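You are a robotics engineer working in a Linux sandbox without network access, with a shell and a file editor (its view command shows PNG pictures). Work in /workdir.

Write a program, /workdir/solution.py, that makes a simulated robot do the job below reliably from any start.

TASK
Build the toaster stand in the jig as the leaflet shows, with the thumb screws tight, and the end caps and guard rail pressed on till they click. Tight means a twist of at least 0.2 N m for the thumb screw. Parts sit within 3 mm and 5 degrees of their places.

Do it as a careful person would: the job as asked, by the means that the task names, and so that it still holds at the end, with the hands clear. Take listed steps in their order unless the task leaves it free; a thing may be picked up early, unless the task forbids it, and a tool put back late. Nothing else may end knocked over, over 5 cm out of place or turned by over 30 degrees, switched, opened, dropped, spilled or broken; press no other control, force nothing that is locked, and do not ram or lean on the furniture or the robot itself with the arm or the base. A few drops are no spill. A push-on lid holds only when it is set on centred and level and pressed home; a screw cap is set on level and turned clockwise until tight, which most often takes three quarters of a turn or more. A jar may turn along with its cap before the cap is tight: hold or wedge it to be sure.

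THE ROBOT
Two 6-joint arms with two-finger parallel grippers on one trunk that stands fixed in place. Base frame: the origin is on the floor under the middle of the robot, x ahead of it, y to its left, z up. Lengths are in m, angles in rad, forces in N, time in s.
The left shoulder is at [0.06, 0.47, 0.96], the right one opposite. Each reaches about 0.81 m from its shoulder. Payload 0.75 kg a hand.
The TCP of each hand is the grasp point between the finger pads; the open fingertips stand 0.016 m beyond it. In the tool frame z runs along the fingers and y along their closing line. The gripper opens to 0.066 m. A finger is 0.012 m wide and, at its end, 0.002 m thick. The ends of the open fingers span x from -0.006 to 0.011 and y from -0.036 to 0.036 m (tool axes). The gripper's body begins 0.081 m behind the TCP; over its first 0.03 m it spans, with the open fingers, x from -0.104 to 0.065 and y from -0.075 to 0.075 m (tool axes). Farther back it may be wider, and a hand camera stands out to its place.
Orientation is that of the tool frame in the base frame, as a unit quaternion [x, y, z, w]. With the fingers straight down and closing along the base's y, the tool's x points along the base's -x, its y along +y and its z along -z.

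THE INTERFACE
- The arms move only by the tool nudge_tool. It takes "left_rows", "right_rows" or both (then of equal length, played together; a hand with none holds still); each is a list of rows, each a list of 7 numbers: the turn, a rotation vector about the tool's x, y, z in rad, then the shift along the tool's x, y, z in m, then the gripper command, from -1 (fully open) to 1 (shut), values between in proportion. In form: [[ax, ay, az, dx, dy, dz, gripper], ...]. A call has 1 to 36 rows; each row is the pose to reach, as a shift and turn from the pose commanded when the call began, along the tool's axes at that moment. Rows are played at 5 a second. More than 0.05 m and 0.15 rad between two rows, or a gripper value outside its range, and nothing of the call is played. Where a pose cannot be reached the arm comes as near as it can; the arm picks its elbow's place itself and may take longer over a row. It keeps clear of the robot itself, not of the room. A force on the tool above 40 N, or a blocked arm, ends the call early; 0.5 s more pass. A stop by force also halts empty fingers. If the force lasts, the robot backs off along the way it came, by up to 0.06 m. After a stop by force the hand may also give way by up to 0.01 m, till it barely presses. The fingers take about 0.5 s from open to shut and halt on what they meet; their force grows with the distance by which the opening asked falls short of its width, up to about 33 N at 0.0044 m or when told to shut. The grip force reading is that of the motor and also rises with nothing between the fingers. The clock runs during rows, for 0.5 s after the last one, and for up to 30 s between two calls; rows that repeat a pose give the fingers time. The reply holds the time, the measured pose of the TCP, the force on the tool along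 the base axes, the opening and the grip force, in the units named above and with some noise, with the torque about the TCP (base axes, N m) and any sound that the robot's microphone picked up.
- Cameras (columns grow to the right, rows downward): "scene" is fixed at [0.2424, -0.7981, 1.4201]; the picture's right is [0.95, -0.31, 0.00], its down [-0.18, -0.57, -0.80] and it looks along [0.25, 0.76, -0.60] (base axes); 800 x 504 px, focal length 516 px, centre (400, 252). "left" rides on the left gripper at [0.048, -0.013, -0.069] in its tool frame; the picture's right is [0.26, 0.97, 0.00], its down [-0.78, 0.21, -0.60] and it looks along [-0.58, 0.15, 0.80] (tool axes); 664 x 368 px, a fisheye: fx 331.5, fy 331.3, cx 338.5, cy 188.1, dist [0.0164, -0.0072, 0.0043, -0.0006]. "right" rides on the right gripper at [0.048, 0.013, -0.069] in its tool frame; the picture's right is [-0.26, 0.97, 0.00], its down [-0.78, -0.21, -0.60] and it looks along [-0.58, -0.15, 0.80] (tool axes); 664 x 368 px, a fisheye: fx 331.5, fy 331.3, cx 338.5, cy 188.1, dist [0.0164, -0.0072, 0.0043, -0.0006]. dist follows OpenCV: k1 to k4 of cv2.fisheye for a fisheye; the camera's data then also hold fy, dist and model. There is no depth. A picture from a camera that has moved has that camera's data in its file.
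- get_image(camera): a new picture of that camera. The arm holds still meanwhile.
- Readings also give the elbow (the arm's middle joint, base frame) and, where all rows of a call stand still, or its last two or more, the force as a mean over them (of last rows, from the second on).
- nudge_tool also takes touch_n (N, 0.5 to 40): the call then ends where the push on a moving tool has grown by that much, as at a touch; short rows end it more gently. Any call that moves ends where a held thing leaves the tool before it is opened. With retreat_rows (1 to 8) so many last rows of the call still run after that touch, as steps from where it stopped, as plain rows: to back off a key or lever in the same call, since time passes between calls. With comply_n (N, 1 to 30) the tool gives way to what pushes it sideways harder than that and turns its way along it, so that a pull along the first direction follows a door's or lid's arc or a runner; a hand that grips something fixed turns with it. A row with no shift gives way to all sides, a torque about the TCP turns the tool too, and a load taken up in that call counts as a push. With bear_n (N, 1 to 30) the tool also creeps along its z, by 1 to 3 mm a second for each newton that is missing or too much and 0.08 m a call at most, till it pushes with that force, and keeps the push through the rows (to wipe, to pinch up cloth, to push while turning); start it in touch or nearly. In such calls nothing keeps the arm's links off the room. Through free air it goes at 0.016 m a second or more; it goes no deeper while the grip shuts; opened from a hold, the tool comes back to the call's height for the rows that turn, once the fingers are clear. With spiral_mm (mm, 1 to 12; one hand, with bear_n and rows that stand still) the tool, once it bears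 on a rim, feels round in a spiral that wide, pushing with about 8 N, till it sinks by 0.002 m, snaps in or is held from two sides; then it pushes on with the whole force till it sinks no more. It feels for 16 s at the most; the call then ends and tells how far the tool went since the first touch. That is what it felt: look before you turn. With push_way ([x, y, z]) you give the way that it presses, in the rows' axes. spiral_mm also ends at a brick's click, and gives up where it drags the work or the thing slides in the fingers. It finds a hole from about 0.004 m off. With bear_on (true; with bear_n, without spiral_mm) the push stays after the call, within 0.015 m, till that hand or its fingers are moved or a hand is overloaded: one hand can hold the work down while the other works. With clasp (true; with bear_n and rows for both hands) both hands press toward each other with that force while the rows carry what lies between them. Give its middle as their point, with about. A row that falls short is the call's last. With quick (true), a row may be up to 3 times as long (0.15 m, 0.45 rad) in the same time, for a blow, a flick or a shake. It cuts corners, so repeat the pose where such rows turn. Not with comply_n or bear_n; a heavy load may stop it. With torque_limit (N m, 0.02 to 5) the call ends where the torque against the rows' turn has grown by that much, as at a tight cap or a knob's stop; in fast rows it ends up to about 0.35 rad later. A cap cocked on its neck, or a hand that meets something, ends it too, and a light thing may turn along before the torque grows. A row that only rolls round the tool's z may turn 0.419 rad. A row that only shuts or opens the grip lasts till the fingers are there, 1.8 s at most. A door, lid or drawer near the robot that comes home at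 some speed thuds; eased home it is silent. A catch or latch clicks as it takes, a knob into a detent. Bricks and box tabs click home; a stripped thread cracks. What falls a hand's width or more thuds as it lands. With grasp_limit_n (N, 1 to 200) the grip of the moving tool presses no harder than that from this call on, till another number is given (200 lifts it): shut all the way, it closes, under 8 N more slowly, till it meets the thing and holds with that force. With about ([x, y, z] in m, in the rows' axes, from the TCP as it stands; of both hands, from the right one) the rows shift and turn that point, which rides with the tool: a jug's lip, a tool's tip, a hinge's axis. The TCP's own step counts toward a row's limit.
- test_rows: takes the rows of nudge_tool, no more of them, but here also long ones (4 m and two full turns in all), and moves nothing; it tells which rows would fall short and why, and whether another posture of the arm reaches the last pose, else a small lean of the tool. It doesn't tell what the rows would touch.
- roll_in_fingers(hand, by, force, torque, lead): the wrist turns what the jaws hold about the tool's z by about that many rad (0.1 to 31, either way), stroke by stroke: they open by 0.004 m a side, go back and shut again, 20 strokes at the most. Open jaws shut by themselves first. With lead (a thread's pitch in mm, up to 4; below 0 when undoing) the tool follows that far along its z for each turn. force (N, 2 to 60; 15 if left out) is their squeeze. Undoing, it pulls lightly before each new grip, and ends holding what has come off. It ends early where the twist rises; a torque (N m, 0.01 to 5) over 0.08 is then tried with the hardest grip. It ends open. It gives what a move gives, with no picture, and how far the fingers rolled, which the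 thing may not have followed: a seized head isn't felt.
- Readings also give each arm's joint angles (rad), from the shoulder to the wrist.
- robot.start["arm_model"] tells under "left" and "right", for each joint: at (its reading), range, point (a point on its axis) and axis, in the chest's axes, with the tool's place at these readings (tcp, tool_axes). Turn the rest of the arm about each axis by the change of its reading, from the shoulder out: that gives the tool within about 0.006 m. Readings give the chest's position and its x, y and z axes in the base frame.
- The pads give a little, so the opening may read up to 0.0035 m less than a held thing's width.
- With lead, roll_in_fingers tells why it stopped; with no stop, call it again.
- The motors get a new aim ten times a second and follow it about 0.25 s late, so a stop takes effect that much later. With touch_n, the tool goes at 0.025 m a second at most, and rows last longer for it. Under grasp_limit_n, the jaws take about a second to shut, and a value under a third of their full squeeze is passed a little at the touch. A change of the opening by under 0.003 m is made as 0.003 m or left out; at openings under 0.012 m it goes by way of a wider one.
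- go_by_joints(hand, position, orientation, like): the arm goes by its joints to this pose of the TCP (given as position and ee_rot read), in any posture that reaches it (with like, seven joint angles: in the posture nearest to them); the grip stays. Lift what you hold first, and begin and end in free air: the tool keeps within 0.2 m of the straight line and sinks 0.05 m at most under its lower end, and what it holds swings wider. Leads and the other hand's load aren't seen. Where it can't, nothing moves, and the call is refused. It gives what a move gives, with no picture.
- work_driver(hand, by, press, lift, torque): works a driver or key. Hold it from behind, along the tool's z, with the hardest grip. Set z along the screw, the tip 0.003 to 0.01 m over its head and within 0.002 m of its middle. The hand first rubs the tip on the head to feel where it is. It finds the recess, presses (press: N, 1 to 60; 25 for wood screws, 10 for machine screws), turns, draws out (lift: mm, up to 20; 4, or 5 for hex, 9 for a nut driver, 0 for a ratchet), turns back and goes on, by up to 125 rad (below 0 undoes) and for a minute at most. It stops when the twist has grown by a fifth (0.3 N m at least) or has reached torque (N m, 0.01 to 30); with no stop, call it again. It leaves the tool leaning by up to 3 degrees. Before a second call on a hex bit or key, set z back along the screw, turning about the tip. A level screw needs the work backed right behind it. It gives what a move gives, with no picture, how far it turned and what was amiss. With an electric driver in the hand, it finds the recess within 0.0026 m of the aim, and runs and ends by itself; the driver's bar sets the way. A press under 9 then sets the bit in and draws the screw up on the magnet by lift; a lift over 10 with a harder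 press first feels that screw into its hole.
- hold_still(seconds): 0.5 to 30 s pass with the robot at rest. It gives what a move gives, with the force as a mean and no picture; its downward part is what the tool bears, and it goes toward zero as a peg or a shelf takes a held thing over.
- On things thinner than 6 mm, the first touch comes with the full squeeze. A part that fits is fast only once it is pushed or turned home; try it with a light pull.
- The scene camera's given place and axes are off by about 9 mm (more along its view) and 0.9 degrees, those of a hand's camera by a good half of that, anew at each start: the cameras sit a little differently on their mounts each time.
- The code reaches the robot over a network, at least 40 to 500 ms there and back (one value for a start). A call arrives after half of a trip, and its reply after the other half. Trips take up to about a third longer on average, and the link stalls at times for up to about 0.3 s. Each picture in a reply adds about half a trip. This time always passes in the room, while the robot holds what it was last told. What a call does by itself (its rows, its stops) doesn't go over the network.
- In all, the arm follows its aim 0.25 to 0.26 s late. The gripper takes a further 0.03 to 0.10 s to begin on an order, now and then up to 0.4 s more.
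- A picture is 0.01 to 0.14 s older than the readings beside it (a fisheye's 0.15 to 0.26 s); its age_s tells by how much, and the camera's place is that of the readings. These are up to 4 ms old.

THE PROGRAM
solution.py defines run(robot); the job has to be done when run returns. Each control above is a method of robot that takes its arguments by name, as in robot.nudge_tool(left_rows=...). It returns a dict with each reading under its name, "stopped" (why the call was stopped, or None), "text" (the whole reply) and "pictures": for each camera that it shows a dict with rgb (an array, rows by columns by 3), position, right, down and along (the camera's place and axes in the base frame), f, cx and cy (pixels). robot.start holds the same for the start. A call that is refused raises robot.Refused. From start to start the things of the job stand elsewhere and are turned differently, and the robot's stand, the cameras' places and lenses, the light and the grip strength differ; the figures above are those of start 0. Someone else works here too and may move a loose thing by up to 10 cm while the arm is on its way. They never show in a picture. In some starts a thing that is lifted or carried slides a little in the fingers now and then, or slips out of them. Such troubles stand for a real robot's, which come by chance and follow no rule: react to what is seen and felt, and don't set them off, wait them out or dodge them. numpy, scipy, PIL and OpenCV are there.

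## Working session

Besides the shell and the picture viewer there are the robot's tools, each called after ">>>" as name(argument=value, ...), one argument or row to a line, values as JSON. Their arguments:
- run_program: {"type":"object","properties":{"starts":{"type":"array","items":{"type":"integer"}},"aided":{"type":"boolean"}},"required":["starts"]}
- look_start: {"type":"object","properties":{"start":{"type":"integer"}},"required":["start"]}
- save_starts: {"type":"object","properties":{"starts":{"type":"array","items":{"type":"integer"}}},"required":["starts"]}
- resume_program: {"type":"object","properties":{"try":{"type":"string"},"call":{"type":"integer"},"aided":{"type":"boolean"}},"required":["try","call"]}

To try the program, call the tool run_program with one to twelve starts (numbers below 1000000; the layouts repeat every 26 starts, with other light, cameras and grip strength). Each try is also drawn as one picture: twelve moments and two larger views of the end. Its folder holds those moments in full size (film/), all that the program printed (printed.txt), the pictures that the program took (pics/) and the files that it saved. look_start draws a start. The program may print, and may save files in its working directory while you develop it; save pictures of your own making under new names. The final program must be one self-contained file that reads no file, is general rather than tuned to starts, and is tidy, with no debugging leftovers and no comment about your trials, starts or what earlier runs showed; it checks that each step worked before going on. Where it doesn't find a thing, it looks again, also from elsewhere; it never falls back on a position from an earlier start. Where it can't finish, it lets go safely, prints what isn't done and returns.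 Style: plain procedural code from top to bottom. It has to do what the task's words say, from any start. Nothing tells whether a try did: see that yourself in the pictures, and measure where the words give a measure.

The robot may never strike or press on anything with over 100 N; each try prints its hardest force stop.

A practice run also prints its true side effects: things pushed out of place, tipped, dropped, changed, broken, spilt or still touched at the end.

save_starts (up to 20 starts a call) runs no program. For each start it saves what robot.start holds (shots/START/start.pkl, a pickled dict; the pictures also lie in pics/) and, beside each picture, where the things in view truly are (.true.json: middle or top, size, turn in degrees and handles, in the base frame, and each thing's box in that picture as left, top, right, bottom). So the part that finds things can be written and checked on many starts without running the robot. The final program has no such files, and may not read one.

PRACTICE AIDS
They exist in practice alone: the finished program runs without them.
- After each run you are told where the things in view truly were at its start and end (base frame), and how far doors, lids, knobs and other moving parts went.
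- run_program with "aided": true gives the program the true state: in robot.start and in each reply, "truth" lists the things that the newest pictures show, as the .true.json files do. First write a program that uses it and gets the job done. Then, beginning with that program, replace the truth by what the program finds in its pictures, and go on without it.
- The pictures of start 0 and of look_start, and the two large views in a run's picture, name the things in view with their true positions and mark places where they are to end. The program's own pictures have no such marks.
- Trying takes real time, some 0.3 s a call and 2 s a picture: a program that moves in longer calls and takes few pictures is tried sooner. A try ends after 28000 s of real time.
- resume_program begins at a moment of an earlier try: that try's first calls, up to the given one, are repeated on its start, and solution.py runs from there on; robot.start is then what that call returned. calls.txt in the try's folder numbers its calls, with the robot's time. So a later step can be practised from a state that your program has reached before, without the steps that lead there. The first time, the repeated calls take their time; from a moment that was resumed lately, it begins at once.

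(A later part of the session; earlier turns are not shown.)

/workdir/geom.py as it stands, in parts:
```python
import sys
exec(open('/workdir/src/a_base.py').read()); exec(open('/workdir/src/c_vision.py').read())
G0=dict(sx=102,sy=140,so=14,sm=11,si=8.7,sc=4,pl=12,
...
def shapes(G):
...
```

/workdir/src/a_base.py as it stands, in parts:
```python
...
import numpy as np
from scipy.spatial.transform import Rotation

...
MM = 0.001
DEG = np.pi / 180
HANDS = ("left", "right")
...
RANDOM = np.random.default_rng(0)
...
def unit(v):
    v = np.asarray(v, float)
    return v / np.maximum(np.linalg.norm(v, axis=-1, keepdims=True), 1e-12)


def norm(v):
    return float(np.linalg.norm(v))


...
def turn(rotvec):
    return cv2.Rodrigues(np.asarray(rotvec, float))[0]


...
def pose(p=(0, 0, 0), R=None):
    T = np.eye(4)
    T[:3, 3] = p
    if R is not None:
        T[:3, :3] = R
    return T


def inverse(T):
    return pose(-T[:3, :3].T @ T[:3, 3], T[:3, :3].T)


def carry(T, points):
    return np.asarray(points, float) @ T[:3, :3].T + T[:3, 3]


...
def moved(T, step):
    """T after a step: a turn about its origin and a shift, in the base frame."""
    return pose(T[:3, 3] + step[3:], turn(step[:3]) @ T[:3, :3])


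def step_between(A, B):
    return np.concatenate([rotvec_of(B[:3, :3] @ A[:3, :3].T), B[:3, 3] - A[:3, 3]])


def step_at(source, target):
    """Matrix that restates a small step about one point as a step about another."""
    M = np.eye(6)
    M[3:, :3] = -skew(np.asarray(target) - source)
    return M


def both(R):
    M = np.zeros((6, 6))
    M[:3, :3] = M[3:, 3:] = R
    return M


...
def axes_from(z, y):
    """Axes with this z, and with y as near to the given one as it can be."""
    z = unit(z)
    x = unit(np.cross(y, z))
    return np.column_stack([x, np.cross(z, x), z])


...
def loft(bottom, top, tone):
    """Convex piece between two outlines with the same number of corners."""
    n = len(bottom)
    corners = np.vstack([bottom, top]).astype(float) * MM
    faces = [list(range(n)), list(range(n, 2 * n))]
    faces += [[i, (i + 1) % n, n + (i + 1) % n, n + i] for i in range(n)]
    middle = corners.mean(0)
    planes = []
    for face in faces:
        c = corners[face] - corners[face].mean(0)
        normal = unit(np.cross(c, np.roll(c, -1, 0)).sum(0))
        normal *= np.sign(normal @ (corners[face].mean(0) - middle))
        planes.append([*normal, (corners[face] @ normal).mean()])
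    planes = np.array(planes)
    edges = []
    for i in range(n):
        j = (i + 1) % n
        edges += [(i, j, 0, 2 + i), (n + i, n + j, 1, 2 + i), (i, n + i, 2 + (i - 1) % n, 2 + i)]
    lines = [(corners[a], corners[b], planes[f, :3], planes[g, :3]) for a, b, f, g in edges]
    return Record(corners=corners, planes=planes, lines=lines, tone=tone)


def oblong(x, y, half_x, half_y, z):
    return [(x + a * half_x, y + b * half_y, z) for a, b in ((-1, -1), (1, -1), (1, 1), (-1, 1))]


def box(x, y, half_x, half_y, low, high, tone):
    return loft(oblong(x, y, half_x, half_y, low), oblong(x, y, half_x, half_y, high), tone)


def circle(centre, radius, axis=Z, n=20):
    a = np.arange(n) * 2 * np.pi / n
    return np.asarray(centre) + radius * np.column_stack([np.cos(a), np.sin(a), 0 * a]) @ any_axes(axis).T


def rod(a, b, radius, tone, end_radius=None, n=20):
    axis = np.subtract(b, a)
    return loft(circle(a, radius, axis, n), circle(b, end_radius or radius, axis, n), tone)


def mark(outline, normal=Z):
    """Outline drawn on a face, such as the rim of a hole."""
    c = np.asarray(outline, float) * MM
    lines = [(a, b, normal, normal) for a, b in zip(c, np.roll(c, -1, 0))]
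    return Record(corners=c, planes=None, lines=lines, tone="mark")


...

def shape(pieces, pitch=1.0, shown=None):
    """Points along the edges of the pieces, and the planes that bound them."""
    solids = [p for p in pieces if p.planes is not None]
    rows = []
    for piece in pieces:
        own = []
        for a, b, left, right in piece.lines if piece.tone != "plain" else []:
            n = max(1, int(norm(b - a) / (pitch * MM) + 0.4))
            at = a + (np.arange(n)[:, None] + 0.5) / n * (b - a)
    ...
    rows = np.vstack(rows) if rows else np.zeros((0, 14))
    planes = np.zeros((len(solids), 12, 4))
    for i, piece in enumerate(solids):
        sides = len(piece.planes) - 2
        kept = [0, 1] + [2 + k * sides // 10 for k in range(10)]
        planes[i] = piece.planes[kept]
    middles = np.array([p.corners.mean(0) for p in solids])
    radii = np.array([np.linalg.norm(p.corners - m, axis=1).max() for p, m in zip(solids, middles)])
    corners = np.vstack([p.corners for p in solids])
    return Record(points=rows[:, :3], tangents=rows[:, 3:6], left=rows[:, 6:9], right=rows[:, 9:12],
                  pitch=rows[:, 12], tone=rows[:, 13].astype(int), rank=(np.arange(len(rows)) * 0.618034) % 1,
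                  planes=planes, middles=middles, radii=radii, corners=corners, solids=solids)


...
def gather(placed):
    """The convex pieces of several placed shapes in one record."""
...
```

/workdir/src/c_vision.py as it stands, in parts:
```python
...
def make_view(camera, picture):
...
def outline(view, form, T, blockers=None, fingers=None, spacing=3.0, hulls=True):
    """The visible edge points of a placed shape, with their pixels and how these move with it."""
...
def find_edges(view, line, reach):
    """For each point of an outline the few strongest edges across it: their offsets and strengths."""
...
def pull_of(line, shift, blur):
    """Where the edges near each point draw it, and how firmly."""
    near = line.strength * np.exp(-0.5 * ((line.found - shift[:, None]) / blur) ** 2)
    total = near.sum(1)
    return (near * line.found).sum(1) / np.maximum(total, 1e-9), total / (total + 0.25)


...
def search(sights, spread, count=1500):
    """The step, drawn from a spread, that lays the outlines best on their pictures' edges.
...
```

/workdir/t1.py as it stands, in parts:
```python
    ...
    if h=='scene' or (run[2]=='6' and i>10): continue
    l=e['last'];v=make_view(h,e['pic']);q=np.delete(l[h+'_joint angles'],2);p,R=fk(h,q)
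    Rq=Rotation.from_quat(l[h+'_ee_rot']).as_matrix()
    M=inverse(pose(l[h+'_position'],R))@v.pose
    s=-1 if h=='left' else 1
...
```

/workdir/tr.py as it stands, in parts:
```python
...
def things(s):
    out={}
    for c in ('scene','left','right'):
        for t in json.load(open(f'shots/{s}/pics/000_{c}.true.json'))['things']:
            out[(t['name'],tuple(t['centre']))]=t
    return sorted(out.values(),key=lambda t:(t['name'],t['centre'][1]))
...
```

View /workdir/v/c.png

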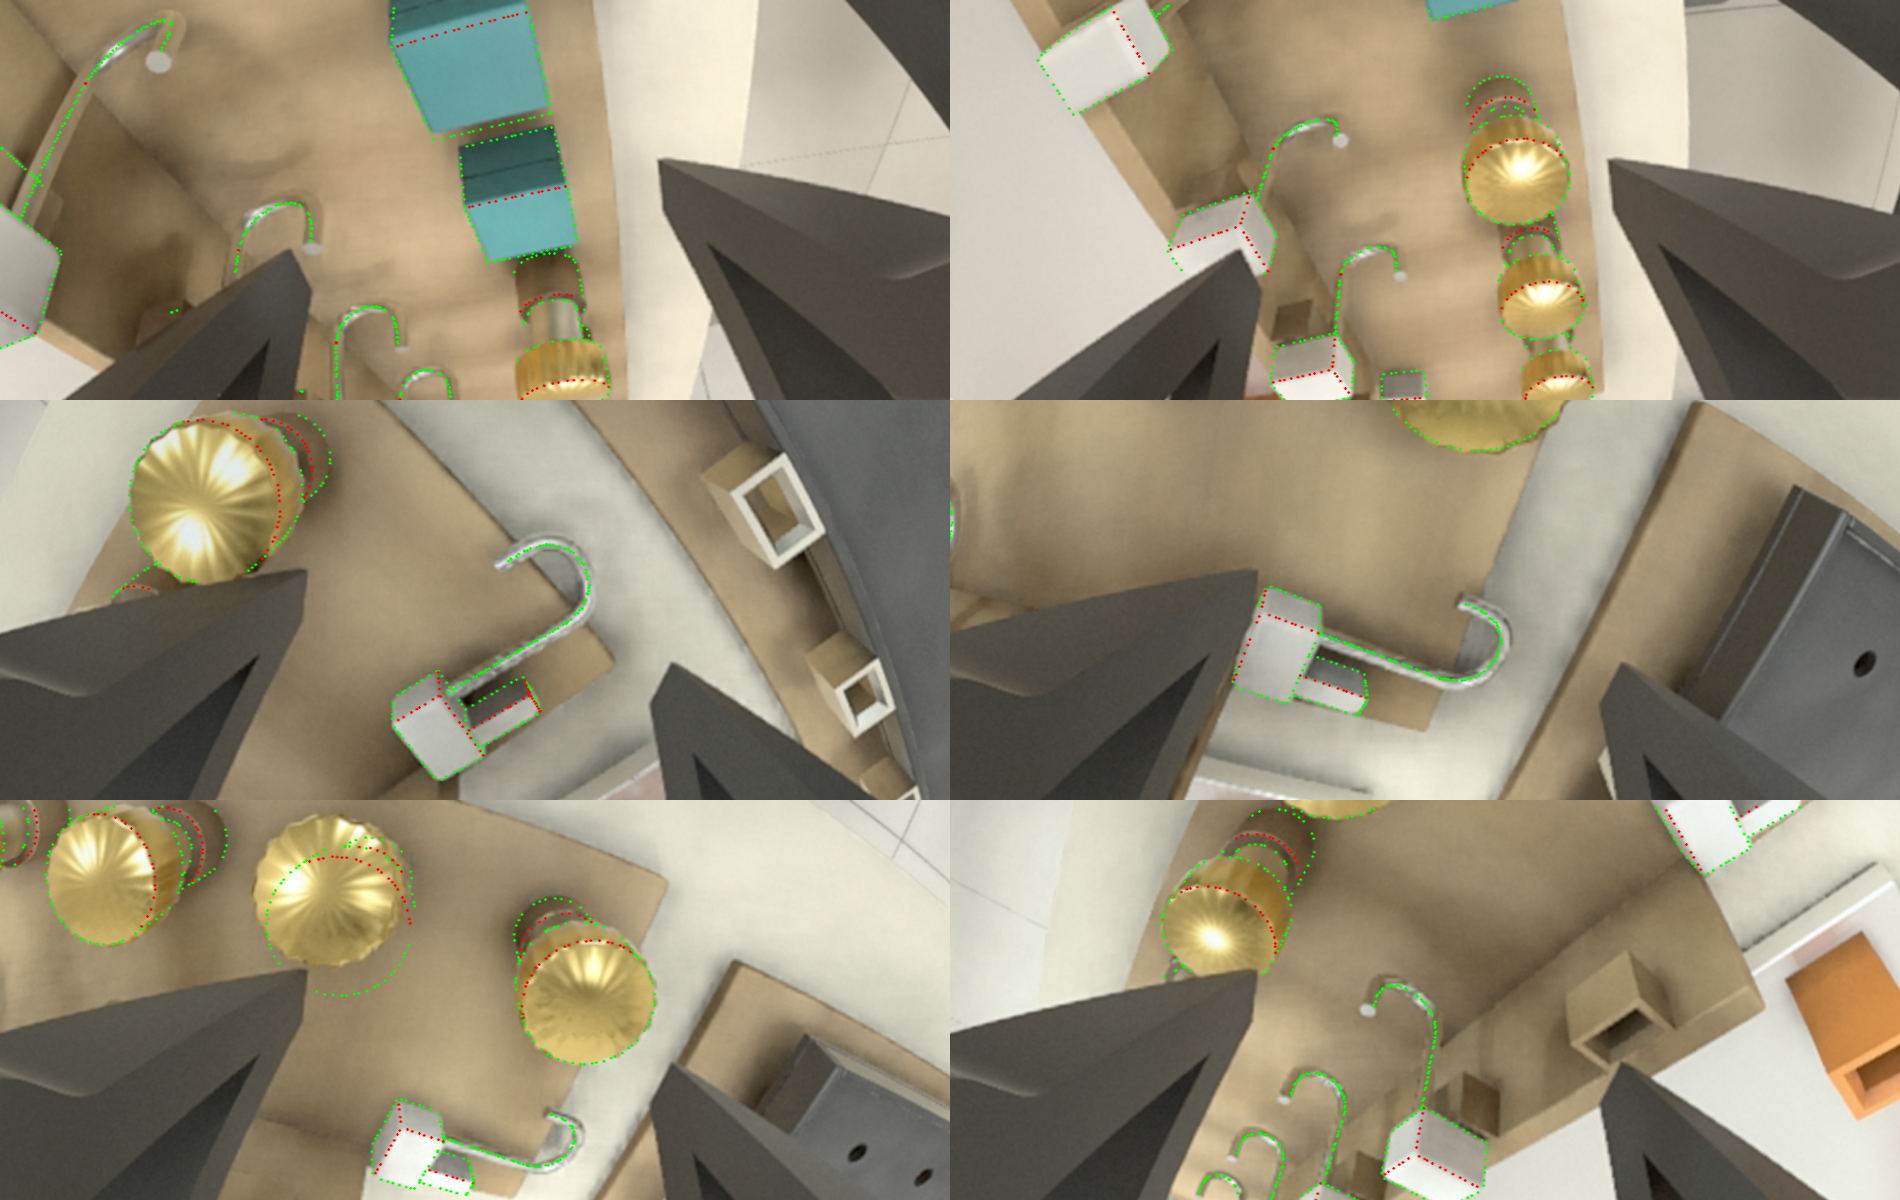

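```bash
cd /workdir; cat > src/b_forms.py <<'E'


# ---------------------------------------------------------------- the things (sizes in mm, z up)

TABLE = 0.74
SIDES = (-1, 1)
POST_X, FRAME_Y = 102.5, 140
BRACE_X = (60, 0, -60)
SCREW_X = 45
BUSH_X, BUSH_Y = 77, 100
POCKET_X, POCKET_PITCH = -98.3, 50


def wire(path, radius, tone="steel"):
    return [rod(a, b, radius, tone) for a, b in zip(path, path[1:])]


def jig_pieces():
    pieces = [box(0, 0, 125, 170, 0, 12, "steel")]
    for x in SIDES:
        for y in SIDES:
            pieces += [box(x * POST_X, y * FRAME_Y, 14, 14, 12, 48, "orange"),
                       mark(oblong(x * POST_X, y * FRAME_Y, 10.2, 10.2, 48))]
    return pieces


def frame_pieces():
    """The posts stand on z = 0 and the tabs point along y."""
    pieces = [box(x * POST_X, 0, 7.5, 7.5, 0, 205, "dark") for x in SIDES]
    pieces += [box(0, 0, 96, 7.47, low, low + 15, "dark") for low in (46, 155)]
    for x in BRACE_X:
        pieces += [box(x, 16.7, 8, 9.3, 46, 49, "dark"), rod((x, 20, 49), (x, 20, 62), 3, "steel"),
                   rod((x, 20, 62), (x, 20, 67), 3, "steel", 1)]
    pieces += [rod((0, 0, 170), (0, 0, 177), 4, "steel"), rod((0, 0, 177), (0, 0, 182), 4, "steel", 1.3)]
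    return pieces + [mark(circle((x * SCREW_X, 0, 170), 3.3)) for x in SIDES]


def brace_pieces():
    return [box(0, 0, 129, 7.5, -7.5, 7.5, "dark")] + [mark(circle((x * 120, 0, 7.5), 3.5)) for x in SIDES]


def shelf_pieces():
    """The pockets are on the side of -x."""
    pieces = [box(0, 0, 91.9, 167.9, 0.1, 4, "dark")]
    for side in SIDES:
        pieces += [box(side * 91, 0, 1, 168, 0, 18, "dark"), box(0, side * 167, 91.97, 1, 0, 18, "dark"),
                   rod((BUSH_X, side * BUSH_Y, 4), (BUSH_X, side * BUSH_Y, 17), 5.7, "steel")]
        pieces += [mark(circle((x * SCREW_X, side * FRAME_Y, 4), 3.8 if x else 4.4)) for x in (-1, 0, 1)]
    for k in range(-2, 3):
        pieces += [box(POCKET_X, k * POCKET_PITCH, 6.3, 8.5, 4, 18, "steel"),
                   mark(oblong(POCKET_X, k * POCKET_PITCH, 4.4, 6.6, 18))]
    return pieces


def screw_pieces():
    """The collar's underside is at z = 0."""
    return [rod((0, 0, 15), (0, 0, 27), 12.6, "brass"), rod((0, 0, 0), (0, 0, 15), 7, "steel"),
            rod((0, 0, -12), (0, 0, 0), 3, "steel")]


def rail_pieces():
    bend = [(88 + 12 * np.cos(a), 0, 49 + 12 * np.sin(a)) for a in np.linspace(0, np.pi / 2, 4)]
    half = [(100, 0, 0)] + bend
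    return wire(half + [(-x, y, z) for x, y, z in half[::-1]], 3)


def hook_pieces():
    """The tab hangs from the origin; the wire is on the side of -x."""
    bend = [(-21 + 10 * np.cos(a), 0, -32 - 10 * np.sin(a)) for a in np.linspace(0, np.pi, 7)]
    return [box(-5, 0, 9.6, 6.9, 0, 13, "white"), box(0, 0, 2.7, 5.1, -16.5, 0, "white"),
            *wire([(-11, 0, 0), *bend, (-31, 0, -24)], 1.5)]


def frame_tray_pieces():
    pieces = [box(0, 30.5, 150, 134.5, 0, 8.3, "wood")]
    for x in SIDES:
        pieces += [box(x * POST_X, y, 14, 14, 8.3, 28, "wood") for y in (-9, -74)]
        pieces.append(box(x * 80, 98, 4, 55, 8.3, 16.5, "wood"))
    return pieces


def shelf_tray_pieces():
    bushes = [rod((x * BUSH_Y, 143, 8.3), (x * BUSH_Y, 143, 29), 8, "wood") for x in SIDES]
    return [box(0, 28, 175, 135, 0, 8.3, "wood")] + bushes


def small_tray_pieces():
    pieces = [box(32, 3, 55, 172, 0, 8.3, "wood"), box(81.5, 0, 4, 125, 8.3, 58.5, "wood")]
    pieces += [box(71.2, k * POCKET_PITCH, 6.3, 8.5, 44.5, 58.5, "wood") for k in range(-2, 3)]
    return pieces + [rod((0, 153 - 46.3 * k, 8.3), (0, 153 - 46.3 * k, 22.7), 10, "wood") for k in range(4)]


def finger_pieces(side):
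    """One finger in the tool's axes, with its tip at y = 0."""
    sections = [(16, -0.3, 9.4, 0, 2.1), (-37, -18.6, 19.8, 5.3, 24), (-41, -20, 26, 5.7, 26),
                (-50, -23, 29.5, 6, 28), (-81, -25, 24, 6, 34)]
    rings = [oblong((a + b) / 2, side * (c + d) / 2, (b - a) / 2, (d - c) / 2, z) for z, a, b, c, d in sections]
    return [loft(a, b, "plain") for a, b in zip(rings, rings[1:])]


def finger_lines(side):
    """The edges of a finger that its own camera sees."""
    lines = [((9.7, 3, 13.4), (18.2, 20.6, -28)), ((8, 0.1, 16), (1.2, 0, 16)), ((-0.9, 0.2, 14.2), (-19.3, 5.1, -39)),
             ((4.1, 2.2, -5.6), (10.6, 5.4, -38.2)), ((1.8, 2.2, -5.9), (-8.9, 5.1, -36.3))]
    return [mark(np.multiply(line, (1, side, 1)), unit(X - Z), closed=False) for line in lines]


def hand_pieces():
    return [box(0, 0, 30, 75, -108, -81, "plain"), box(0, 0, 28, 32, -215, -108, "plain"),
            box(-80, 0, 24, 22, -132, -86, "plain"), box(-45, 0, 20, 22, -135, -105, "plain")]


FORMS = {
    "jig": shape(jig_pieces(), 1.5),
    "frame": shape(frame_pieces(), 1.5),
    "brace": shape(brace_pieces(), 1.5),
    "shelf": shape(shelf_pieces(), 1.5),
    "screw": shape(screw_pieces(), 0.8),
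    "cap": shape([box(0, 0, 10.9, 10.9, 0, 18, "teal")], 0.8),
    "rail": shape(wire_of := rail_pieces(), 1.5),
    "hook": shape(hook_pieces(), 0.8),
    "frame tray": shape(frame_tray_pieces(), 2),
    "shelf tray": shape(shelf_tray_pieces(), 2),
    "small tray": shape(small_tray_pieces(), 2),
    "hand": shape(hand_pieces()),
    "link": shape([box(0, 0, 32, 32, -10, 300, "plain")]),
}
FINGER_HULLS = {side: shape(finger_pieces(side)) for side in SIDES}
FINGER_LINES = {side: shape(finger_lines(side), 0.5) for side in SIDES}
E
sed -i 's/wire_of := //' src/b_forms.py
python - <<'E'
s=open('/workdir/src/a_base.py').read()
s=s.replace('''def mark(outline, normal=Z):
    """Outline drawn on a face, such as the rim of a hole."""
    c = np.asarray(outline, float) * MM
    lines = [(a, b, normal, normal) for a, b in zip(c, np.roll(c, -1, 0))]
    return Record(corners=c, planes=None, lines=lines, tone="mark")''','''def mark(outline, normal=Z, closed=True):
    """Outline drawn on a face, such as the rim of a hole."""
    c = np.asarray(outline, float) * MM
    lines = [(a, b, normal, normal) for a, b in zip(c, np.roll(c, -1, 0) if closed else c[1:])]
    return Record(corners=c, planes=None, lines=lines, tone="mark")''')
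s=s.replace('''    return loft(circle(a, radius, axis, n), circle(b, end_radius or radius, axis, n), tone)''','''    piece = loft(circle(a, radius, axis, n), circle(b, end_radius or radius, axis, n), tone)
    piece.rounding = radius * MM if norm(axis[:2]) == 0 else 0.0
    return piece''')
s=s.replace("return Record(corners=corners, planes=planes, lines=lines, tone=tone)","return Record(corners=corners, planes=planes, lines=lines, tone=tone, rounding=0.0)")
s=s.replace("def shape(pieces, pitch=1.0, shown=None):","def shape(pieces, pitch=1.0):")
s=s.replace('''    corners = np.vstack([p.corners for p in solids])
''','''    corners = np.vstack([p.corners for p in pieces])
    boxes = np.array([[*p.corners.min(0), *p.corners.max(0), p.rounding] for p in solids])
''').replace("corners=corners, solids=solids)","corners=corners, boxes=boxes)")
open('/workdir/src/a_base.py','w').write(s)
E
cat > src/d_arms.py <<'E'


# ---------------------------------------------------------------- the arms

LOW = np.array([-3.0, -1.7, 0.42, -2.6, 0.15, -3.0])
HIGH = np.array([3.0, 1.2, 3.05, 2.6, 2.16, 3.0])
UPPER_ARM = np.array([0.0596, 0, 0.3])
FOREARM, HAND_LENGTH = 0.3, 0.2


def spin(angle, axis):
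    """Turns by one or many angles about y (axis 1) or z (axis 2)."""
    R = np.zeros(np.shape(angle) + (3, 3))
    i, j = (axis + 1) % 3, (axis + 2) % 3
    R[..., axis, axis] = 1
    R[..., i, i] = R[..., j, j] = np.cos(angle)
    R[..., j, i] = np.sin(angle)
    R[..., i, j] = -np.sin(angle)
    return R


def chain(arm, q, shoulder):
    """The links of an arm for one or many sets of joint angles."""
    q = np.asarray(q)
    upper = spin(arm.sign * q[..., 0], 2) @ spin(q[..., 1], 1)
    fore = upper @ spin(q[..., 2], 1)
    bent = fore @ spin(arm.sign * q[..., 3], 2) @ spin(q[..., 4], 1)
    elbow = shoulder + upper @ UPPER_ARM
    wrist = elbow + FOREARM * fore[..., 2]
    tool = np.zeros(q.shape[:-1] + (4, 4))
    tool[..., :3, :3] = bent @ spin(arm.sign * q[..., 5], 2)
    tool[..., :3, 3] = wrist + HAND_LENGTH * bent[..., 2]
    tool[..., 3, 3] = 1
    axes = [arm.sign * Z + 0 * elbow, upper[..., 1], upper[..., 1], arm.sign * fore[..., 2], bent[..., 1],
            arm.sign * bent[..., 2]]
    points = [shoulder + 0 * elbow] * 2 + [elbow] + [wrist] * 3
    return Record(upper=upper, fore=fore, shoulder=shoulder, elbow=elbow, wrist=wrist, tool=tool,
                  axes=np.stack(axes, -2), points=np.stack(points, -2))


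def joint_rates(links):
    """How the tool turns and shifts with each joint."""
    return np.vstack([links.axes.T, np.cross(links.axes, links.tool[:3, 3] - links.points).T])


def joints_for(arm, T, shoulder):
    """Joint angles for one or many poses of the tool; a pose out of reach gets a negative elbow angle."""
    w = T[..., :3, 3] - HAND_LENGTH * T[..., :3, 2] - shoulder
    upper = norm(UPPER_ARM)
    cosine = ((w ** 2).sum(-1) - upper ** 2 - FOREARM ** 2) / (2 * upper * FOREARM)
    bend = np.arccos(np.clip(cosine, -1, 1))
    crook = np.arctan2(UPPER_ARM[0], UPPER_ARM[2])
    waist = np.arctan2(w[..., 1], w[..., 0])
    lean = np.arctan2(np.hypot(w[..., 0], w[..., 1]), w[..., 2]) - crook
    lean -= np.arctan2(FOREARM * np.sin(bend), upper + FOREARM * np.cos(bend))
    M = np.swapaxes(spin(waist, 2) @ spin(lean + bend + crook, 1), -1, -2) @ T[..., :3, :3]
    return np.stack([arm.sign * waist, lean, np.where(cosine > 1, 1 - cosine, bend + crook),
                     arm.sign * np.arctan2(M[..., 1, 2], M[..., 0, 2]), np.arccos(np.clip(M[..., 2, 2], -1, 1)),
                     arm.sign * np.arctan2(M[..., 2, 1], -M[..., 2, 0])], -1)


def weight_torques(links, load):
    """The torques that the links' weights and a load at the fingers put on the joints."""
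    along = links.tool[..., :3, 2]
    masses = [(1, 0.79, links.shoulder + 0.68 * (links.elbow - links.shoulder)),
              (2, 0.73, links.elbow + 0.63 * (links.wrist - links.elbow)),
              (4, 0.76, links.wrist + 0.09 * along), (4, load, links.tool[..., :3, 3])]
    total = 0
    for last, mass, centre in masses:
        lever = np.cross(centre[..., None, :] - links.points, -Z)
        total = total + 9.81 * mass * (lever * links.axes).sum(-1) * (np.arange(6) <= last)
    return total


# The errors of an arm: offsets of its joints, their give under weight, the shift of its shoulder,
# and a small turn and shift of the tool that fades and comes anew as the arm moves.
OFFSETS, GIVE, SHIFT, DRIFT = slice(0, 6), slice(6, 12), slice(12, 15), slice(15, 21)
DRIFT_SIZE = np.array([0.15 * DEG] * 3 + [0.7 * MM] * 3)
ERROR_SIZE = np.concatenate([np.array([1.2, 1, 1.2, 2.5, 2.5, 3]) * DEG, np.array([0, 0.1, 0.2, 0.3, 0.3, 0]) * DEG,
                             [7 * MM] * 3, DRIFT_SIZE])


def load_of(arm):
    return arm.held.mass if arm.held else 0.0


def joint_errors(arm, q):
    return arm.errors[OFFSETS] + arm.errors[GIVE] * weight_torques(chain(arm, q, arm.shoulder), load_of(arm))


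def true_shoulder(arm):
    return arm.shoulder + arm.errors[SHIFT]


def true_links(arm, q=None):
    """The links where they truly are at these readings of the joints, by default the present ones."""
    q = arm.q if q is None else q
    links = chain(arm, q + joint_errors(arm, q), true_shoulder(arm))
    links.tool[..., :3, :3] = turn(arm.errors[DRIFT][:3]) @ links.tool[..., :3, :3]
    links.tool[..., :3, 3] += arm.errors[DRIFT][3:]
    return links


def readings_for(arm, T):
    """The readings of the joints at which the tool truly has these poses."""
    T = np.array(T)
    T[..., :3, :3] = turn(-arm.errors[DRIFT][:3]) @ T[..., :3, :3]
    T[..., :3, 3] -= arm.errors[DRIFT][3:]
    q = joints_for(arm, T, true_shoulder(arm))
    return q - joint_errors(arm, q)


def leeway(q):
    """How far joint angles are from the nearest limit; negative beyond it."""
    return np.minimum(q - LOW, HIGH - q).min(-1)


def read_joints(arm, reading):
    """The joint angles, made sharper by the finer readings of the tool's pose."""
    q = np.delete(reading[arm.name + "_joint angles"], 2).astype(float)
    links = chain(arm, q, arm.shoulder)
    tool = pose(reading[arm.name + "_position"], Rotation.from_quat(reading[arm.name + "_ee_rot"]).as_matrix())
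    weight = np.array([1.0] * 3 + [7.0] * 3)
    rates = joint_rates(links) * weight[:, None]
    return q + np.linalg.solve(rates.T @ rates + np.eye(6), rates.T @ (weight * step_between(links.tool, tool)))
E
cat > src/e_world.py <<'E'


# ---------------------------------------------------------------- what is known of the room
# One Kalman filter holds the errors of the arms, the mounts of the cameras and the poses of the things.

world = Record(robot=None, reading=None, arms={}, cameras={}, bodies=[], things=[], spread=np.zeros((0, 0)))
MASSES = {"frame": 0.3, "brace": 0.1, "shelf": 0.4, "rail": 0.05}


def size_of(turn_deg, shift_mm):
    """Spread of a pose from its turns about and shifts along the base's axes."""
    return np.diag(np.concatenate([np.broadcast_to(turn_deg, 3) * DEG, np.broadcast_to(shift_mm, 3) * MM]) ** 2)


def enrol(body, spread):
    n = len(world.spread)
    body.slot = slice(n, n + len(spread))
    world.spread = np.pad(world.spread, (0, len(spread)))
    world.spread[body.slot, body.slot] = spread
    world.bodies.append(body)
    return body


def add_thing(kind, T, spread):
    thing = Record(kind=kind, form=FORMS[kind], pose=T, parent=None, mass=MASSES.get(kind, 0.02), done=False,
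                   fit=0.0, name=f"{kind} {1 + len(things_of(kind))}")
    world.things.append(thing)
    return enrol(thing, spread)


def things_of(kind):
    return [thing for thing in world.things if thing.kind == kind]


def place(body):
    """A body's pose in the base frame."""
    if body.kind == "hand":
        return body.pose
    return body.pose if body.parent is None else place(body.parent) @ body.pose


def rates_of(body):
    """How a body's pose in the base frame changes with the filter's state."""
    J = np.zeros((6, len(world.spread)))
    if body.kind == "hand":
        links = true_links(body)
        joints = joint_rates(links)
        J[:, body.slot] = np.hstack([joints, joints * weight_torques(links, load_of(body)), np.eye(6)[:, 3:], np.eye(6)])
    elif body.parent is None:
        J[:, body.slot] = np.eye(6)
    else:
        parent = place(body.parent)
        J = step_at(parent[:3, 3], place(body)[:3, 3]) @ rates_of(body.parent)
        J[:, body.slot] = both(parent[:3, :3])
    return J


def rates_between(body, other):
    """How a body's pose changes with the state as seen from another body, in the base's axes."""
    return rates_of(body) - step_at(place(other)[:3, 3], place(body)[:3, 3]) @ rates_of(other)


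def attach(thing, parent):
    """From now on the thing moves with this body, or with none."""
    T = place(thing)
    frame = np.eye(4) if parent is None else place(parent)
    change = np.eye(len(world.spread))
    change[thing.slot] = both(frame[:3, :3].T) @ (rates_of(thing) if parent is None else rates_between(thing, parent))
    world.spread = change @ world.spread @ change.T
    thing.pose, thing.parent = inverse(frame) @ T, parent


def loosen(thing, spread, about=None):
    """The thing may have moved by this much, about its origin or another point."""
    M = np.eye(6) if about is None else step_at(about, place(thing)[:3, 3])
    if thing.parent is not None:
        M = both(place(thing.parent)[:3, :3].T) @ M
    world.spread[thing.slot, thing.slot] += M @ spread @ M.T


def set_place(thing, T, spread, parent=None):
    """Forget what was known of the thing's pose and start from this one."""
    thing.pose, thing.parent = T if parent is None else inverse(place(parent)) @ T, parent
    world.spread[thing.slot, :] = world.spread[:, thing.slot] = 0
    loosen(thing, spread)


def correct(change):
    for body in world.bodies:
        if body.kind == "hand":
            body.errors = body.errors + change[body.slot]
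            body.pose = true_links(body).tool
        else:
            body.pose = moved(body.pose, change[body.slot])


def learn(rates, miss, noise):
    """Take in that rates times the state's error is found to be the miss."""
    shared = world.spread @ rates.T
    gain = shared @ np.linalg.inv(rates @ shared + noise)
    world.spread = world.spread - gain @ shared.T
    correct(gain @ miss)


def set_joints(arm, q):
    fade = np.exp(-norm((q - arm.q) * (1, 1, 0.7, 0.4, 0.4, 0.2)) / 0.6)
    drift = slice(arm.slot.start + DRIFT.start, arm.slot.stop)
    world.spread[drift, :] *= fade
    world.spread[:, drift] *= fade
    world.spread[drift, drift] += np.diag((1 - fade ** 2) * DRIFT_SIZE ** 2)
    arm.errors[DRIFT] *= fade
    arm.q = q
    arm.pose = true_links(arm).tool


def take_reading(reading):
    world.reading = reading
    for arm in world.arms.values():
        set_joints(arm, read_joints(arm, reading))
        arm.opening = reading[arm.name + "_opening"]


def set_up(robot):
    start = robot.start
    world.robot, world.bodies, world.things, world.spread = robot, [], [], np.zeros((0, 0))
    for name, sign in zip(HANDS, SIDES):
        shoulder = np.round(np.add(start["chest position"], start["arm_model"][name]["point"][1]), 3)
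        arm = Record(kind="hand", name=name, sign=sign, shoulder=shoulder, errors=np.zeros(len(ERROR_SIZE)), held=None,
                     grip=-1.0)
        arm.q = read_joints(arm, start)
        world.arms[name] = enrol(arm, np.diag(ERROR_SIZE ** 2))
    take_reading(start)
    for name in (*HANDS, "scene"):
        T, arm = make_view(name, start["pictures"][name]).pose, world.arms.get(name)
        camera = Record(kind="camera", parent=arm, pose=T if arm is None else inverse(arm.pose) @ T)
        world.cameras[name] = enrol(camera, size_of(0.45, 4.5) if arm else size_of(0.8, 10))


def other_arm(arm):
    return world.arms[HANDS[arm.name == "left"]]


def finger_place(arm, side):
    return arm.pose @ pose((0, side * 0.4875 * arm.opening, 0))


def arm_hulls():
    placed = []
    for arm in world.arms.values():
        links = true_links(arm)
        placed += [(FINGER_HULLS[side], finger_place(arm, side)) for side in SIDES]
        placed += [(FORMS["hand"], arm.pose), (FORMS["link"], pose(links.elbow, links.fore)),
                   (FORMS["link"], pose(links.shoulder, axes_from(links.elbow - links.shoulder, links.upper[:, 1])))]
    return gather(placed)


def thing_hulls():
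    return gather([(thing.form, place(thing)) for thing in world.things])


# ---------------------------------------------------------------- fitting shapes to pictures

def lay_on(views, form, T, spread, blockers):
    """Lay a shape on the edges of pictures, from a pose with a known spread.

    Gives the step from that pose, what the edges tell of it, how well they fit (0 to 1) and the points' count.
    """
    def outlines(step, spacing):
        lines = [outline(view, form, moved(T, step), blockers, view.hulls, spacing) for view in views]
        return [(view, line) for view, line in zip(views, lines) if len(line.index) > 5]

    step = np.zeros(6)
    seen = outlines(step, 4)
    if not seen:
        return step, np.zeros((6, 6)), 0.0, 0
    rates = np.vstack([line.rate for _, line in seen])
    doubt = np.sqrt(((rates @ spread) * rates).sum(1).mean())
    if doubt > 2.5:
        sparse = outlines(step, 4 * max(1, len(rates) / 150))
        step = search([(view, line, np.eye(6)) for view, line in sparse], spread, 3000 if doubt > 8 else 1200)
        seen = outlines(step, 4)
        if not seen:
            return step, np.zeros((6, 6)), 0.0, 0
        rates = np.vstack([line.rate for _, line in seen])
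    for view, line in seen:
        find_edges(view, line, 6)
    edges = Record(found=np.vstack([line.found for _, line in seen]),
                   strength=np.vstack([line.strength for _, line in seen]))
    begun = step
    for blur in (2.5, 2.5, 2, 2, 1.5, 1.5, 1, 1, 0.8, 0.8):
        aim, weight = pull_of(edges, rates @ (step - begun), min(blur, 0.8 + doubt))
        told = rates.T @ (rates * weight[:, None]) / (1 + blur ** 2)
        pull = rates.T @ (weight * (aim + rates @ begun)) / (1 + blur ** 2)
        step = spread @ np.linalg.solve(np.eye(6) + told @ spread, pull)
    return step, told, float(weight.mean() / 0.8), len(weight)


def measure(view, body, form, T, blockers, least_fit=0.35):
    """Fit a shape that moves with a body to a picture, and take the result into the filter."""
    camera = world.cameras[view.camera]
    view.pose = place(camera)
    rates = step_at(place(body)[:3, 3], T[:3, 3]) @ rates_between(body, camera)
    middle = carry(T, form.corners.mean(0))
    slack = 0.15 + 0.7 * norm(middle - view.pose[:3, 3])
    M = step_at(middle, T[:3, 3])
    shared = world.spread @ rates.T
    spread = rates @ shared + M @ size_of(slack * MM / np.ptp(form.corners, axis=0).max() / DEG, slack) @ M.T
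    step, told, fit, count = lay_on([view], form, T, spread, blockers)
    if fit >= least_fit and count >= 12:
        world.spread = world.spread - shared @ told @ np.linalg.solve(np.eye(6) + spread @ told, shared.T)
        world.spread = (world.spread + world.spread.T) / 2
        correct(shared @ np.linalg.solve(spread, step))
        view.pose = place(camera)
    return fit, count


def measure_fingers(view):
    arm = world.arms[view.camera]
    view.hulls = None
    for side in SIDES * 2:
        measure(view, arm, FINGER_LINES[side], finger_place(arm, side), None)
    view.hulls = arm_hulls()


def measure_things(view, things):
    """Fit the things to a picture, the surest first."""
    view.fits = {}
    for thing in sorted(things, key=lambda t: np.trace(world.spread[t.slot, t.slot][3:, 3:]) - 1e-9 * len(t.form.rank)):
        view.fits[thing.name] = measure(view, thing, thing.form, place(thing), thing_hulls())


def picture_of(camera):
    view = make_view(camera, world.robot.get_image(camera=camera)["pictures"][camera])
    view.pose, view.hulls = place(world.cameras[camera]), arm_hulls()
    return view


def look(camera, things=None):
    view = picture_of(camera)
    measure_things(view, world.things if things is None else things)
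    return view
E
cat > src/f_plan.py <<'E'


# ---------------------------------------------------------------- keeping clear

FAR = 0.04


def finger_balls():
    """Balls (x, y, z, radius) that fill the finger on the side of +y, with its tip at y = 0."""
    balls, z = [], 15.0
    while z > -78:
        back, front, inner, outer = (np.interp(-z, (-16, 37, 50, 81), values) for values in (
            (-1.5, -18.6, -23, -25), (9.4, 19.8, 29.5, 24), (0, 5.3, 6, 6), (2.1, 24, 28, 34)))
        r = (outer - inner) / 2
        balls += [(x, inner + r, z, r) for x in np.linspace(back + r, front - r, 4 if z > 5 else 3)]
        z -= max(3, 1.3 * r)
    return np.array(balls) * MM


def body_balls(sign):
    balls = [(x, y, -96, 16) for x in (-15, 15) for y in np.linspace(-60, 60, 7)]
    balls += [(x, y, z, 17) for x in (-89, -68) for y in (-8, 8) for z in (-101, -120)]
    balls += [(-45, 0, -120, 24), (0, 0, -135, 38), (0, 0, -170, 38), (0, 0, -205, 42)]
    balls += [(54, 14 * sign, -77, 17), (40, 14 * sign, -95, 14)]
    return np.array(balls, float) * MM


FINGER_BALLS = finger_balls()


def hand_balls(arm, opening):
    finger = FINGER_BALLS + (0, opening / 2, 0, 0)
    return np.vstack([finger, finger * (1, -1, 1, 1), body_balls(arm.sign)])


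def thing_balls(form):
    """Small balls along the edges of a shape."""
    cells = np.round(form.points / max(4 * MM, np.ptp(form.points, axis=0).max() / 25))
    points = form.points[np.unique(cells, axis=0, return_index=True)[1]]
    return np.column_stack([points, np.zeros(len(points))])


def placed_balls(T, balls):
    centres = balls[:, :3] @ np.swapaxes(T[..., :3, :3], -1, -2) + T[..., None, :3, 3]
    return np.concatenate([centres, np.broadcast_to(balls[:, 3:], centres.shape[:-1] + (1,))], -1)


def link_balls(links):
    share = np.linspace(0, 0.85, 6)[:, None]
    fore = links.elbow[..., None, :] + share * (links.wrist - links.elbow)[..., None, :]
    return np.concatenate([fore, np.full(fore.shape[:-1] + (1,), 0.042)], -1)


def gap_to(balls, form, T):
    """Distance of each ball from a placed shape, up to FAR."""
    local = (balls[:, :3] - T[:3, 3]) @ T[:3, :3]
    low, high = form.corners.min(0), form.corners.max(0)
    near = (np.abs(local - (low + high) / 2) < (high - low) / 2 + balls[:, 3:] + FAR).all(1)
    gaps = np.full(len(balls), FAR)
    if near.any():
        low, high, rounding = form.boxes[:, :3], form.boxes[:, 3:6], form.boxes[:, 6]
        out = np.abs(local[near, None].astype(np.float32) - ((low + high) / 2).astype(np.float32))
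        out -= (high - low) / 2 - rounding[:, None] * (1, 1, 0)
        flat = np.hypot(np.maximum(out[..., 0], 0), np.maximum(out[..., 1], 0)) - rounding
        flat += np.minimum(np.maximum(out[..., 0], out[..., 1]), 0)
        gap = np.hypot(np.maximum(flat, 0), np.maximum(out[..., 2], 0)) + np.minimum(np.maximum(flat, out[..., 2]), 0)
        gaps[near] = gap.min(1) - balls[near, 3]
    return gaps


def room_gap(balls, placed):
    """For each set of balls, its least distance from the table, the robot's trunk and some placed shapes."""
    flat = balls.reshape(-1, 4)
    gaps = np.minimum(flat[:, 2] - flat[:, 3] - TABLE, FAR)
    for form, T in placed:
        gaps = np.minimum(gaps, gap_to(flat, form, T))
    return gaps.reshape(balls.shape[:-1]).min(-1)


def ball_gap(balls, others):
    """For each set of balls, its least distance from some other balls."""
    flat = balls.reshape(-1, 4)
    gaps = np.full(len(flat), FAR)
    near = (np.abs(flat[:, :3] - others[:, :3].mean(0)) < np.abs(others[:, :3] - others[:, :3].mean(0)).max(0) + 0.13).all(1)
    if near.any():
        gaps[near] = (cdist(flat[near, :3], others[:, :3]) - others[:, 3]).min(1) - flat[near, 3]
    return np.minimum(gaps.reshape(balls.shape[:-1]).min(-1), FAR)


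def in_hand(thing):
    while thing is not None and thing.kind != "hand":
        thing = thing.parent
    return thing


def obstacles(skip=()):
    placed = [(thing.form, place(thing)) for thing in world.things if not any(thing is other for other in skip)]
    return placed + world.walls


def arm_balls(arm, links, opening):
    return np.concatenate([placed_balls(links.tool, hand_balls(arm, opening)), link_balls(links)], -2)


def arm_gap(arm, q, opening=None):
    """For one or many sets of joint angles, how near the arm and its load come to anything."""
    links, other = true_links(arm, q), other_arm(arm)
    balls = arm_balls(arm, links, arm.opening if opening is None else opening)
    if arm.held:
        balls = np.concatenate([balls, placed_balls(links.tool @ arm.held.pose, thing_balls(arm.held.form))], -2)
    gap = room_gap(balls, obstacles([arm.held]))
    gap = np.minimum(gap, ball_gap(balls, arm_balls(other, true_links(other), other.opening)) - 0.01)
    return np.minimum(gap, links.tool[..., 0, 3] - 0.18)


def joint_span(a, b):
    return np.linalg.norm((a - b) * (0.6, 0.5, 0.35, 0.15, 0.2, 0.13), axis=-1)


def joint_line(a, b, pitch):
    return a + np.linspace(0, 1, int(joint_span(a, b) / pitch) + 2)[1:, None] * (b - a)


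def route(arm, goal, most_tilt=None, wanted=0.025):
    """Joint angles that lead to the goal clear of everything, or None. A load may be kept near its present tilt."""
    start = arm.q
    ends = arm_gap(arm, np.array([start, goal]))
    up = arm.pose[2, :3]

    def spare(q):
        needed = np.minimum(ends[0] - 3 * MM + 0.2 * joint_span(q, start), ends[1] - 3 * MM + 0.2 * joint_span(q, goal))
        left = arm_gap(arm, q) - np.minimum(needed, wanted)
        if most_tilt:
            left = np.where(true_links(arm, q).tool[:, 2, :3] @ up < np.cos(most_tilt), -1, left)
        return left

    if spare(joint_line(start, goal, 0.012)).min() >= 0:
        return [goal]
    for scatter in (0.05, 0.1, 0.2):
        share = np.clip(RANDOM.uniform(-0.4, 1.4, (250, 1)), 0, 1)
        tools = true_links(arm, start + share * (goal - start)).tool
        size = scatter * RANDOM.uniform(0.3, 1, (len(tools), 1))
        tools[:, :3, 3] += size * (RANDOM.normal(size=(len(tools), 3)) * (0.8, 0.8, 0.6) + (-0.3, 0, 1))
        turns = RANDOM.normal(size=(len(tools), 3)) * size * (2, 2, 3)
        tools[:, :3, :3] = Rotation.from_rotvec(turns).as_matrix() @ tools[:, :3, :3]
        nodes = readings_for(arm, tools)
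        nodes = nodes[leeway(nodes) > 0.05]
        nodes = np.vstack([start, goal, nodes[spare(nodes) > 3 * MM]]) if len(nodes) else np.array([start, goal])
        lengths = joint_span(nodes[:, None], nodes[None]) + 0.03
        checked = set()
        for _ in range(150):
            before = dijkstra(lengths, indices=0, return_predecessors=True)[1]
            if before[1] < 0:
                break
            path = [1]
            while path[0] != 0:
                path.insert(0, before[path[0]])
            for a, b in zip(path, path[1:]):
                if (a, b) not in checked:
                    checked.add((a, b))
                    if spare(joint_line(nodes[a], nodes[b], 0.012)).min() < 0:
                        lengths[a, b] = lengths[b, a] = np.inf
                        break
            else:
                return list(nodes[path[1:]])
    return None
E
python - <<'E'
s=open('/workdir/src/a_base.py').read()
s=s.replace("from scipy.spatial.transform import Rotation","from scipy.sparse.csgraph import dijkstra\nfrom scipy.spatial.distance import cdist\nfrom scipy.spatial.transform import Rotation")
open('/workdir/src/a_base.py','w').write(s)
s=open('/workdir/src/e_world.py').read()
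s=s.replace("bodies=[], things=[], spread=np.zeros((0, 0)))","bodies=[], things=[], walls=[],\n               spread=np.zeros((0, 0)))")
open('/workdir/src/e_world.py','w').write(s)
E
python -c "
import pickle
G,B,P,i=pickle.load(open('/workdir/ba1.pkl','rb'));print({k:round(float(v),1) for k,v in G.items()})"; cat shots/25/pics/000_scene.true.json | head -c 1500
```

```text
{'sx': 103.0, 'sy': 140.5, 'so': 13.8, 'sm': 10.2, 'si': 8.7, 'sc': 4.0, 'pl': 11.2, 'post': 7.3, 'tr_hi': 170.3, 'tr_lo': 155.2, 'tr_w': 7.6, 'lr_hi': 60.8, 'lr_lo': 46.5, 'lr_w': 7.4, 'tab_x': 60.2, 'tab_w': 7.7, 'tab_lo': 45.7, 'tab_hi': 49.0, 'pin_y': 20.6, 'pin_r': 0.6, 'pin_hi': 60.0, 'pin_tip': 66.6, 'cp_r': 3.9, 'cp_hi': 179.0, 'cp_tip': 181.4, 'th_x': 44.9, 'th_r': 3.3, 'bh': 120.1, 'bhr': 3.6, 'sw': 92.0, 'sfloor': 4.2, 'swall': 0.2, 'pk_hx': 8.6, 'pk_lo': 3.9, 'pk_hi': 18.1, 'pk_d': 12.3, 'pk_y': 50.1, 'bu_x': 76.5, 'bu_y': 98.8, 'bu_r': 4.9, 'bu_hi': 17.0, 'sh_y': 140.0, 'sh_x': 44.8, 'sh_r': 3.8, 'sh_rc': 4.4, 'ft_x': 149.8, 'ft_y0': -103.9, 'ft_y1': 165.3, 'ft_t': 7.9, 'fs_o': 13.8, 'fs_hi': 28.3, 'bt_x': 80.1, 'bt_w': 4.7, 'bt_y0': -58.1, 'bt_y1': 54.7, 'st_x': 175.4, 'st_y0': -106.7, 'st_y1': 162.6, 'rb_r': 8.0, 'rb_hi': 29.4, 'rail_r': 1.8, 'rail_b': 12.1, 'pt_x0': -23.5, 'pt_x1': 87.0, 'pt_y0': -169.4, 'pt_y1': 175.4, 'rk_x0': 77.5, 'rk_x1': 85.4, 'rk_y': 125.2, 'rk_hi': 57.9, 'rp_lo': 44.5, 'rp_hi': 58.7, 'rp_hy': 8.5, 'rp_x': 65.0}
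{"time_s": 0.0, "things": [{"name": "assembly jig", "centre": [0.553, -0.04, 0.764], "size": [0.34, 0.25, 0.048], "yaw": -90.0, "tilt": 0, "foot_top_z": [0.74, 0.788], "box": [291, 121, 523, 277]}, {"name": "side frame", "centre": [0.441, -0.408, 0.851], "size": [0.034, 0.22, 0.205], "yaw": 87.0, "tilt": 0, "foot_top_z": [0.749, 0.954], "box": [609, 74, 686, 244]}, {"name": "side frame", "centre": [0.437, -0.473, 0.851], "size": [0.034, 0.22, 0.205], "yaw": 87.0, "tilt": 0, "foot_top_z": [0.749, 0.954], "box": [626, 63, 703, 233]}, {"name": "cross brace", "centre": [0.449, -0.266, 0.764], "size": [0.258, 0.015, 0.015], "yaw": -3.0, "tilt": 0, "foot_top_z": [0.757, 0.772], "box": [514, 151, 584, 282]}, {"name": "cross brace", "centre": [0.447, -0.31, 0.764], "size": [0.258, 0.015, 0.015], "yaw": -3.0, "tilt": 0, "foot_top_z": [0.757, 0.772], "box": [536, 144, 608, 274]}, {"name": "cross brace", "centre": [0.444, -0.354, 0.764], "size": [0.258, 0.015, 0.015], "yaw": -3.0, "tilt": 0, "foot_top_z": [0.757, 0.772], "box": [558, 138, 631, 267]}, {"name": "steel shelf", "centre": [0.473, 0.272, 0.77], "size": [0.336, 0.197, 0.018], "yaw": 0.0, "tilt": 0, "foot_top_z": [0.761, 0.779], "box": [160, 207, 335, 424]}, {"name": "utensil hook", "centre": [0.373, 0.117, 0.754], "size": [0.014, 0.038, 0.057], "yaw": -101.0, "tilt": 82, "foot_top_z": [0.743, 0.765], "box": [366, 321, 377, 335]}, {"name": "utensil hook", "centre": [0.368, 0.01, 0.784], "size": [0.014, 0.038, 0.057], "yaw": -90
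```

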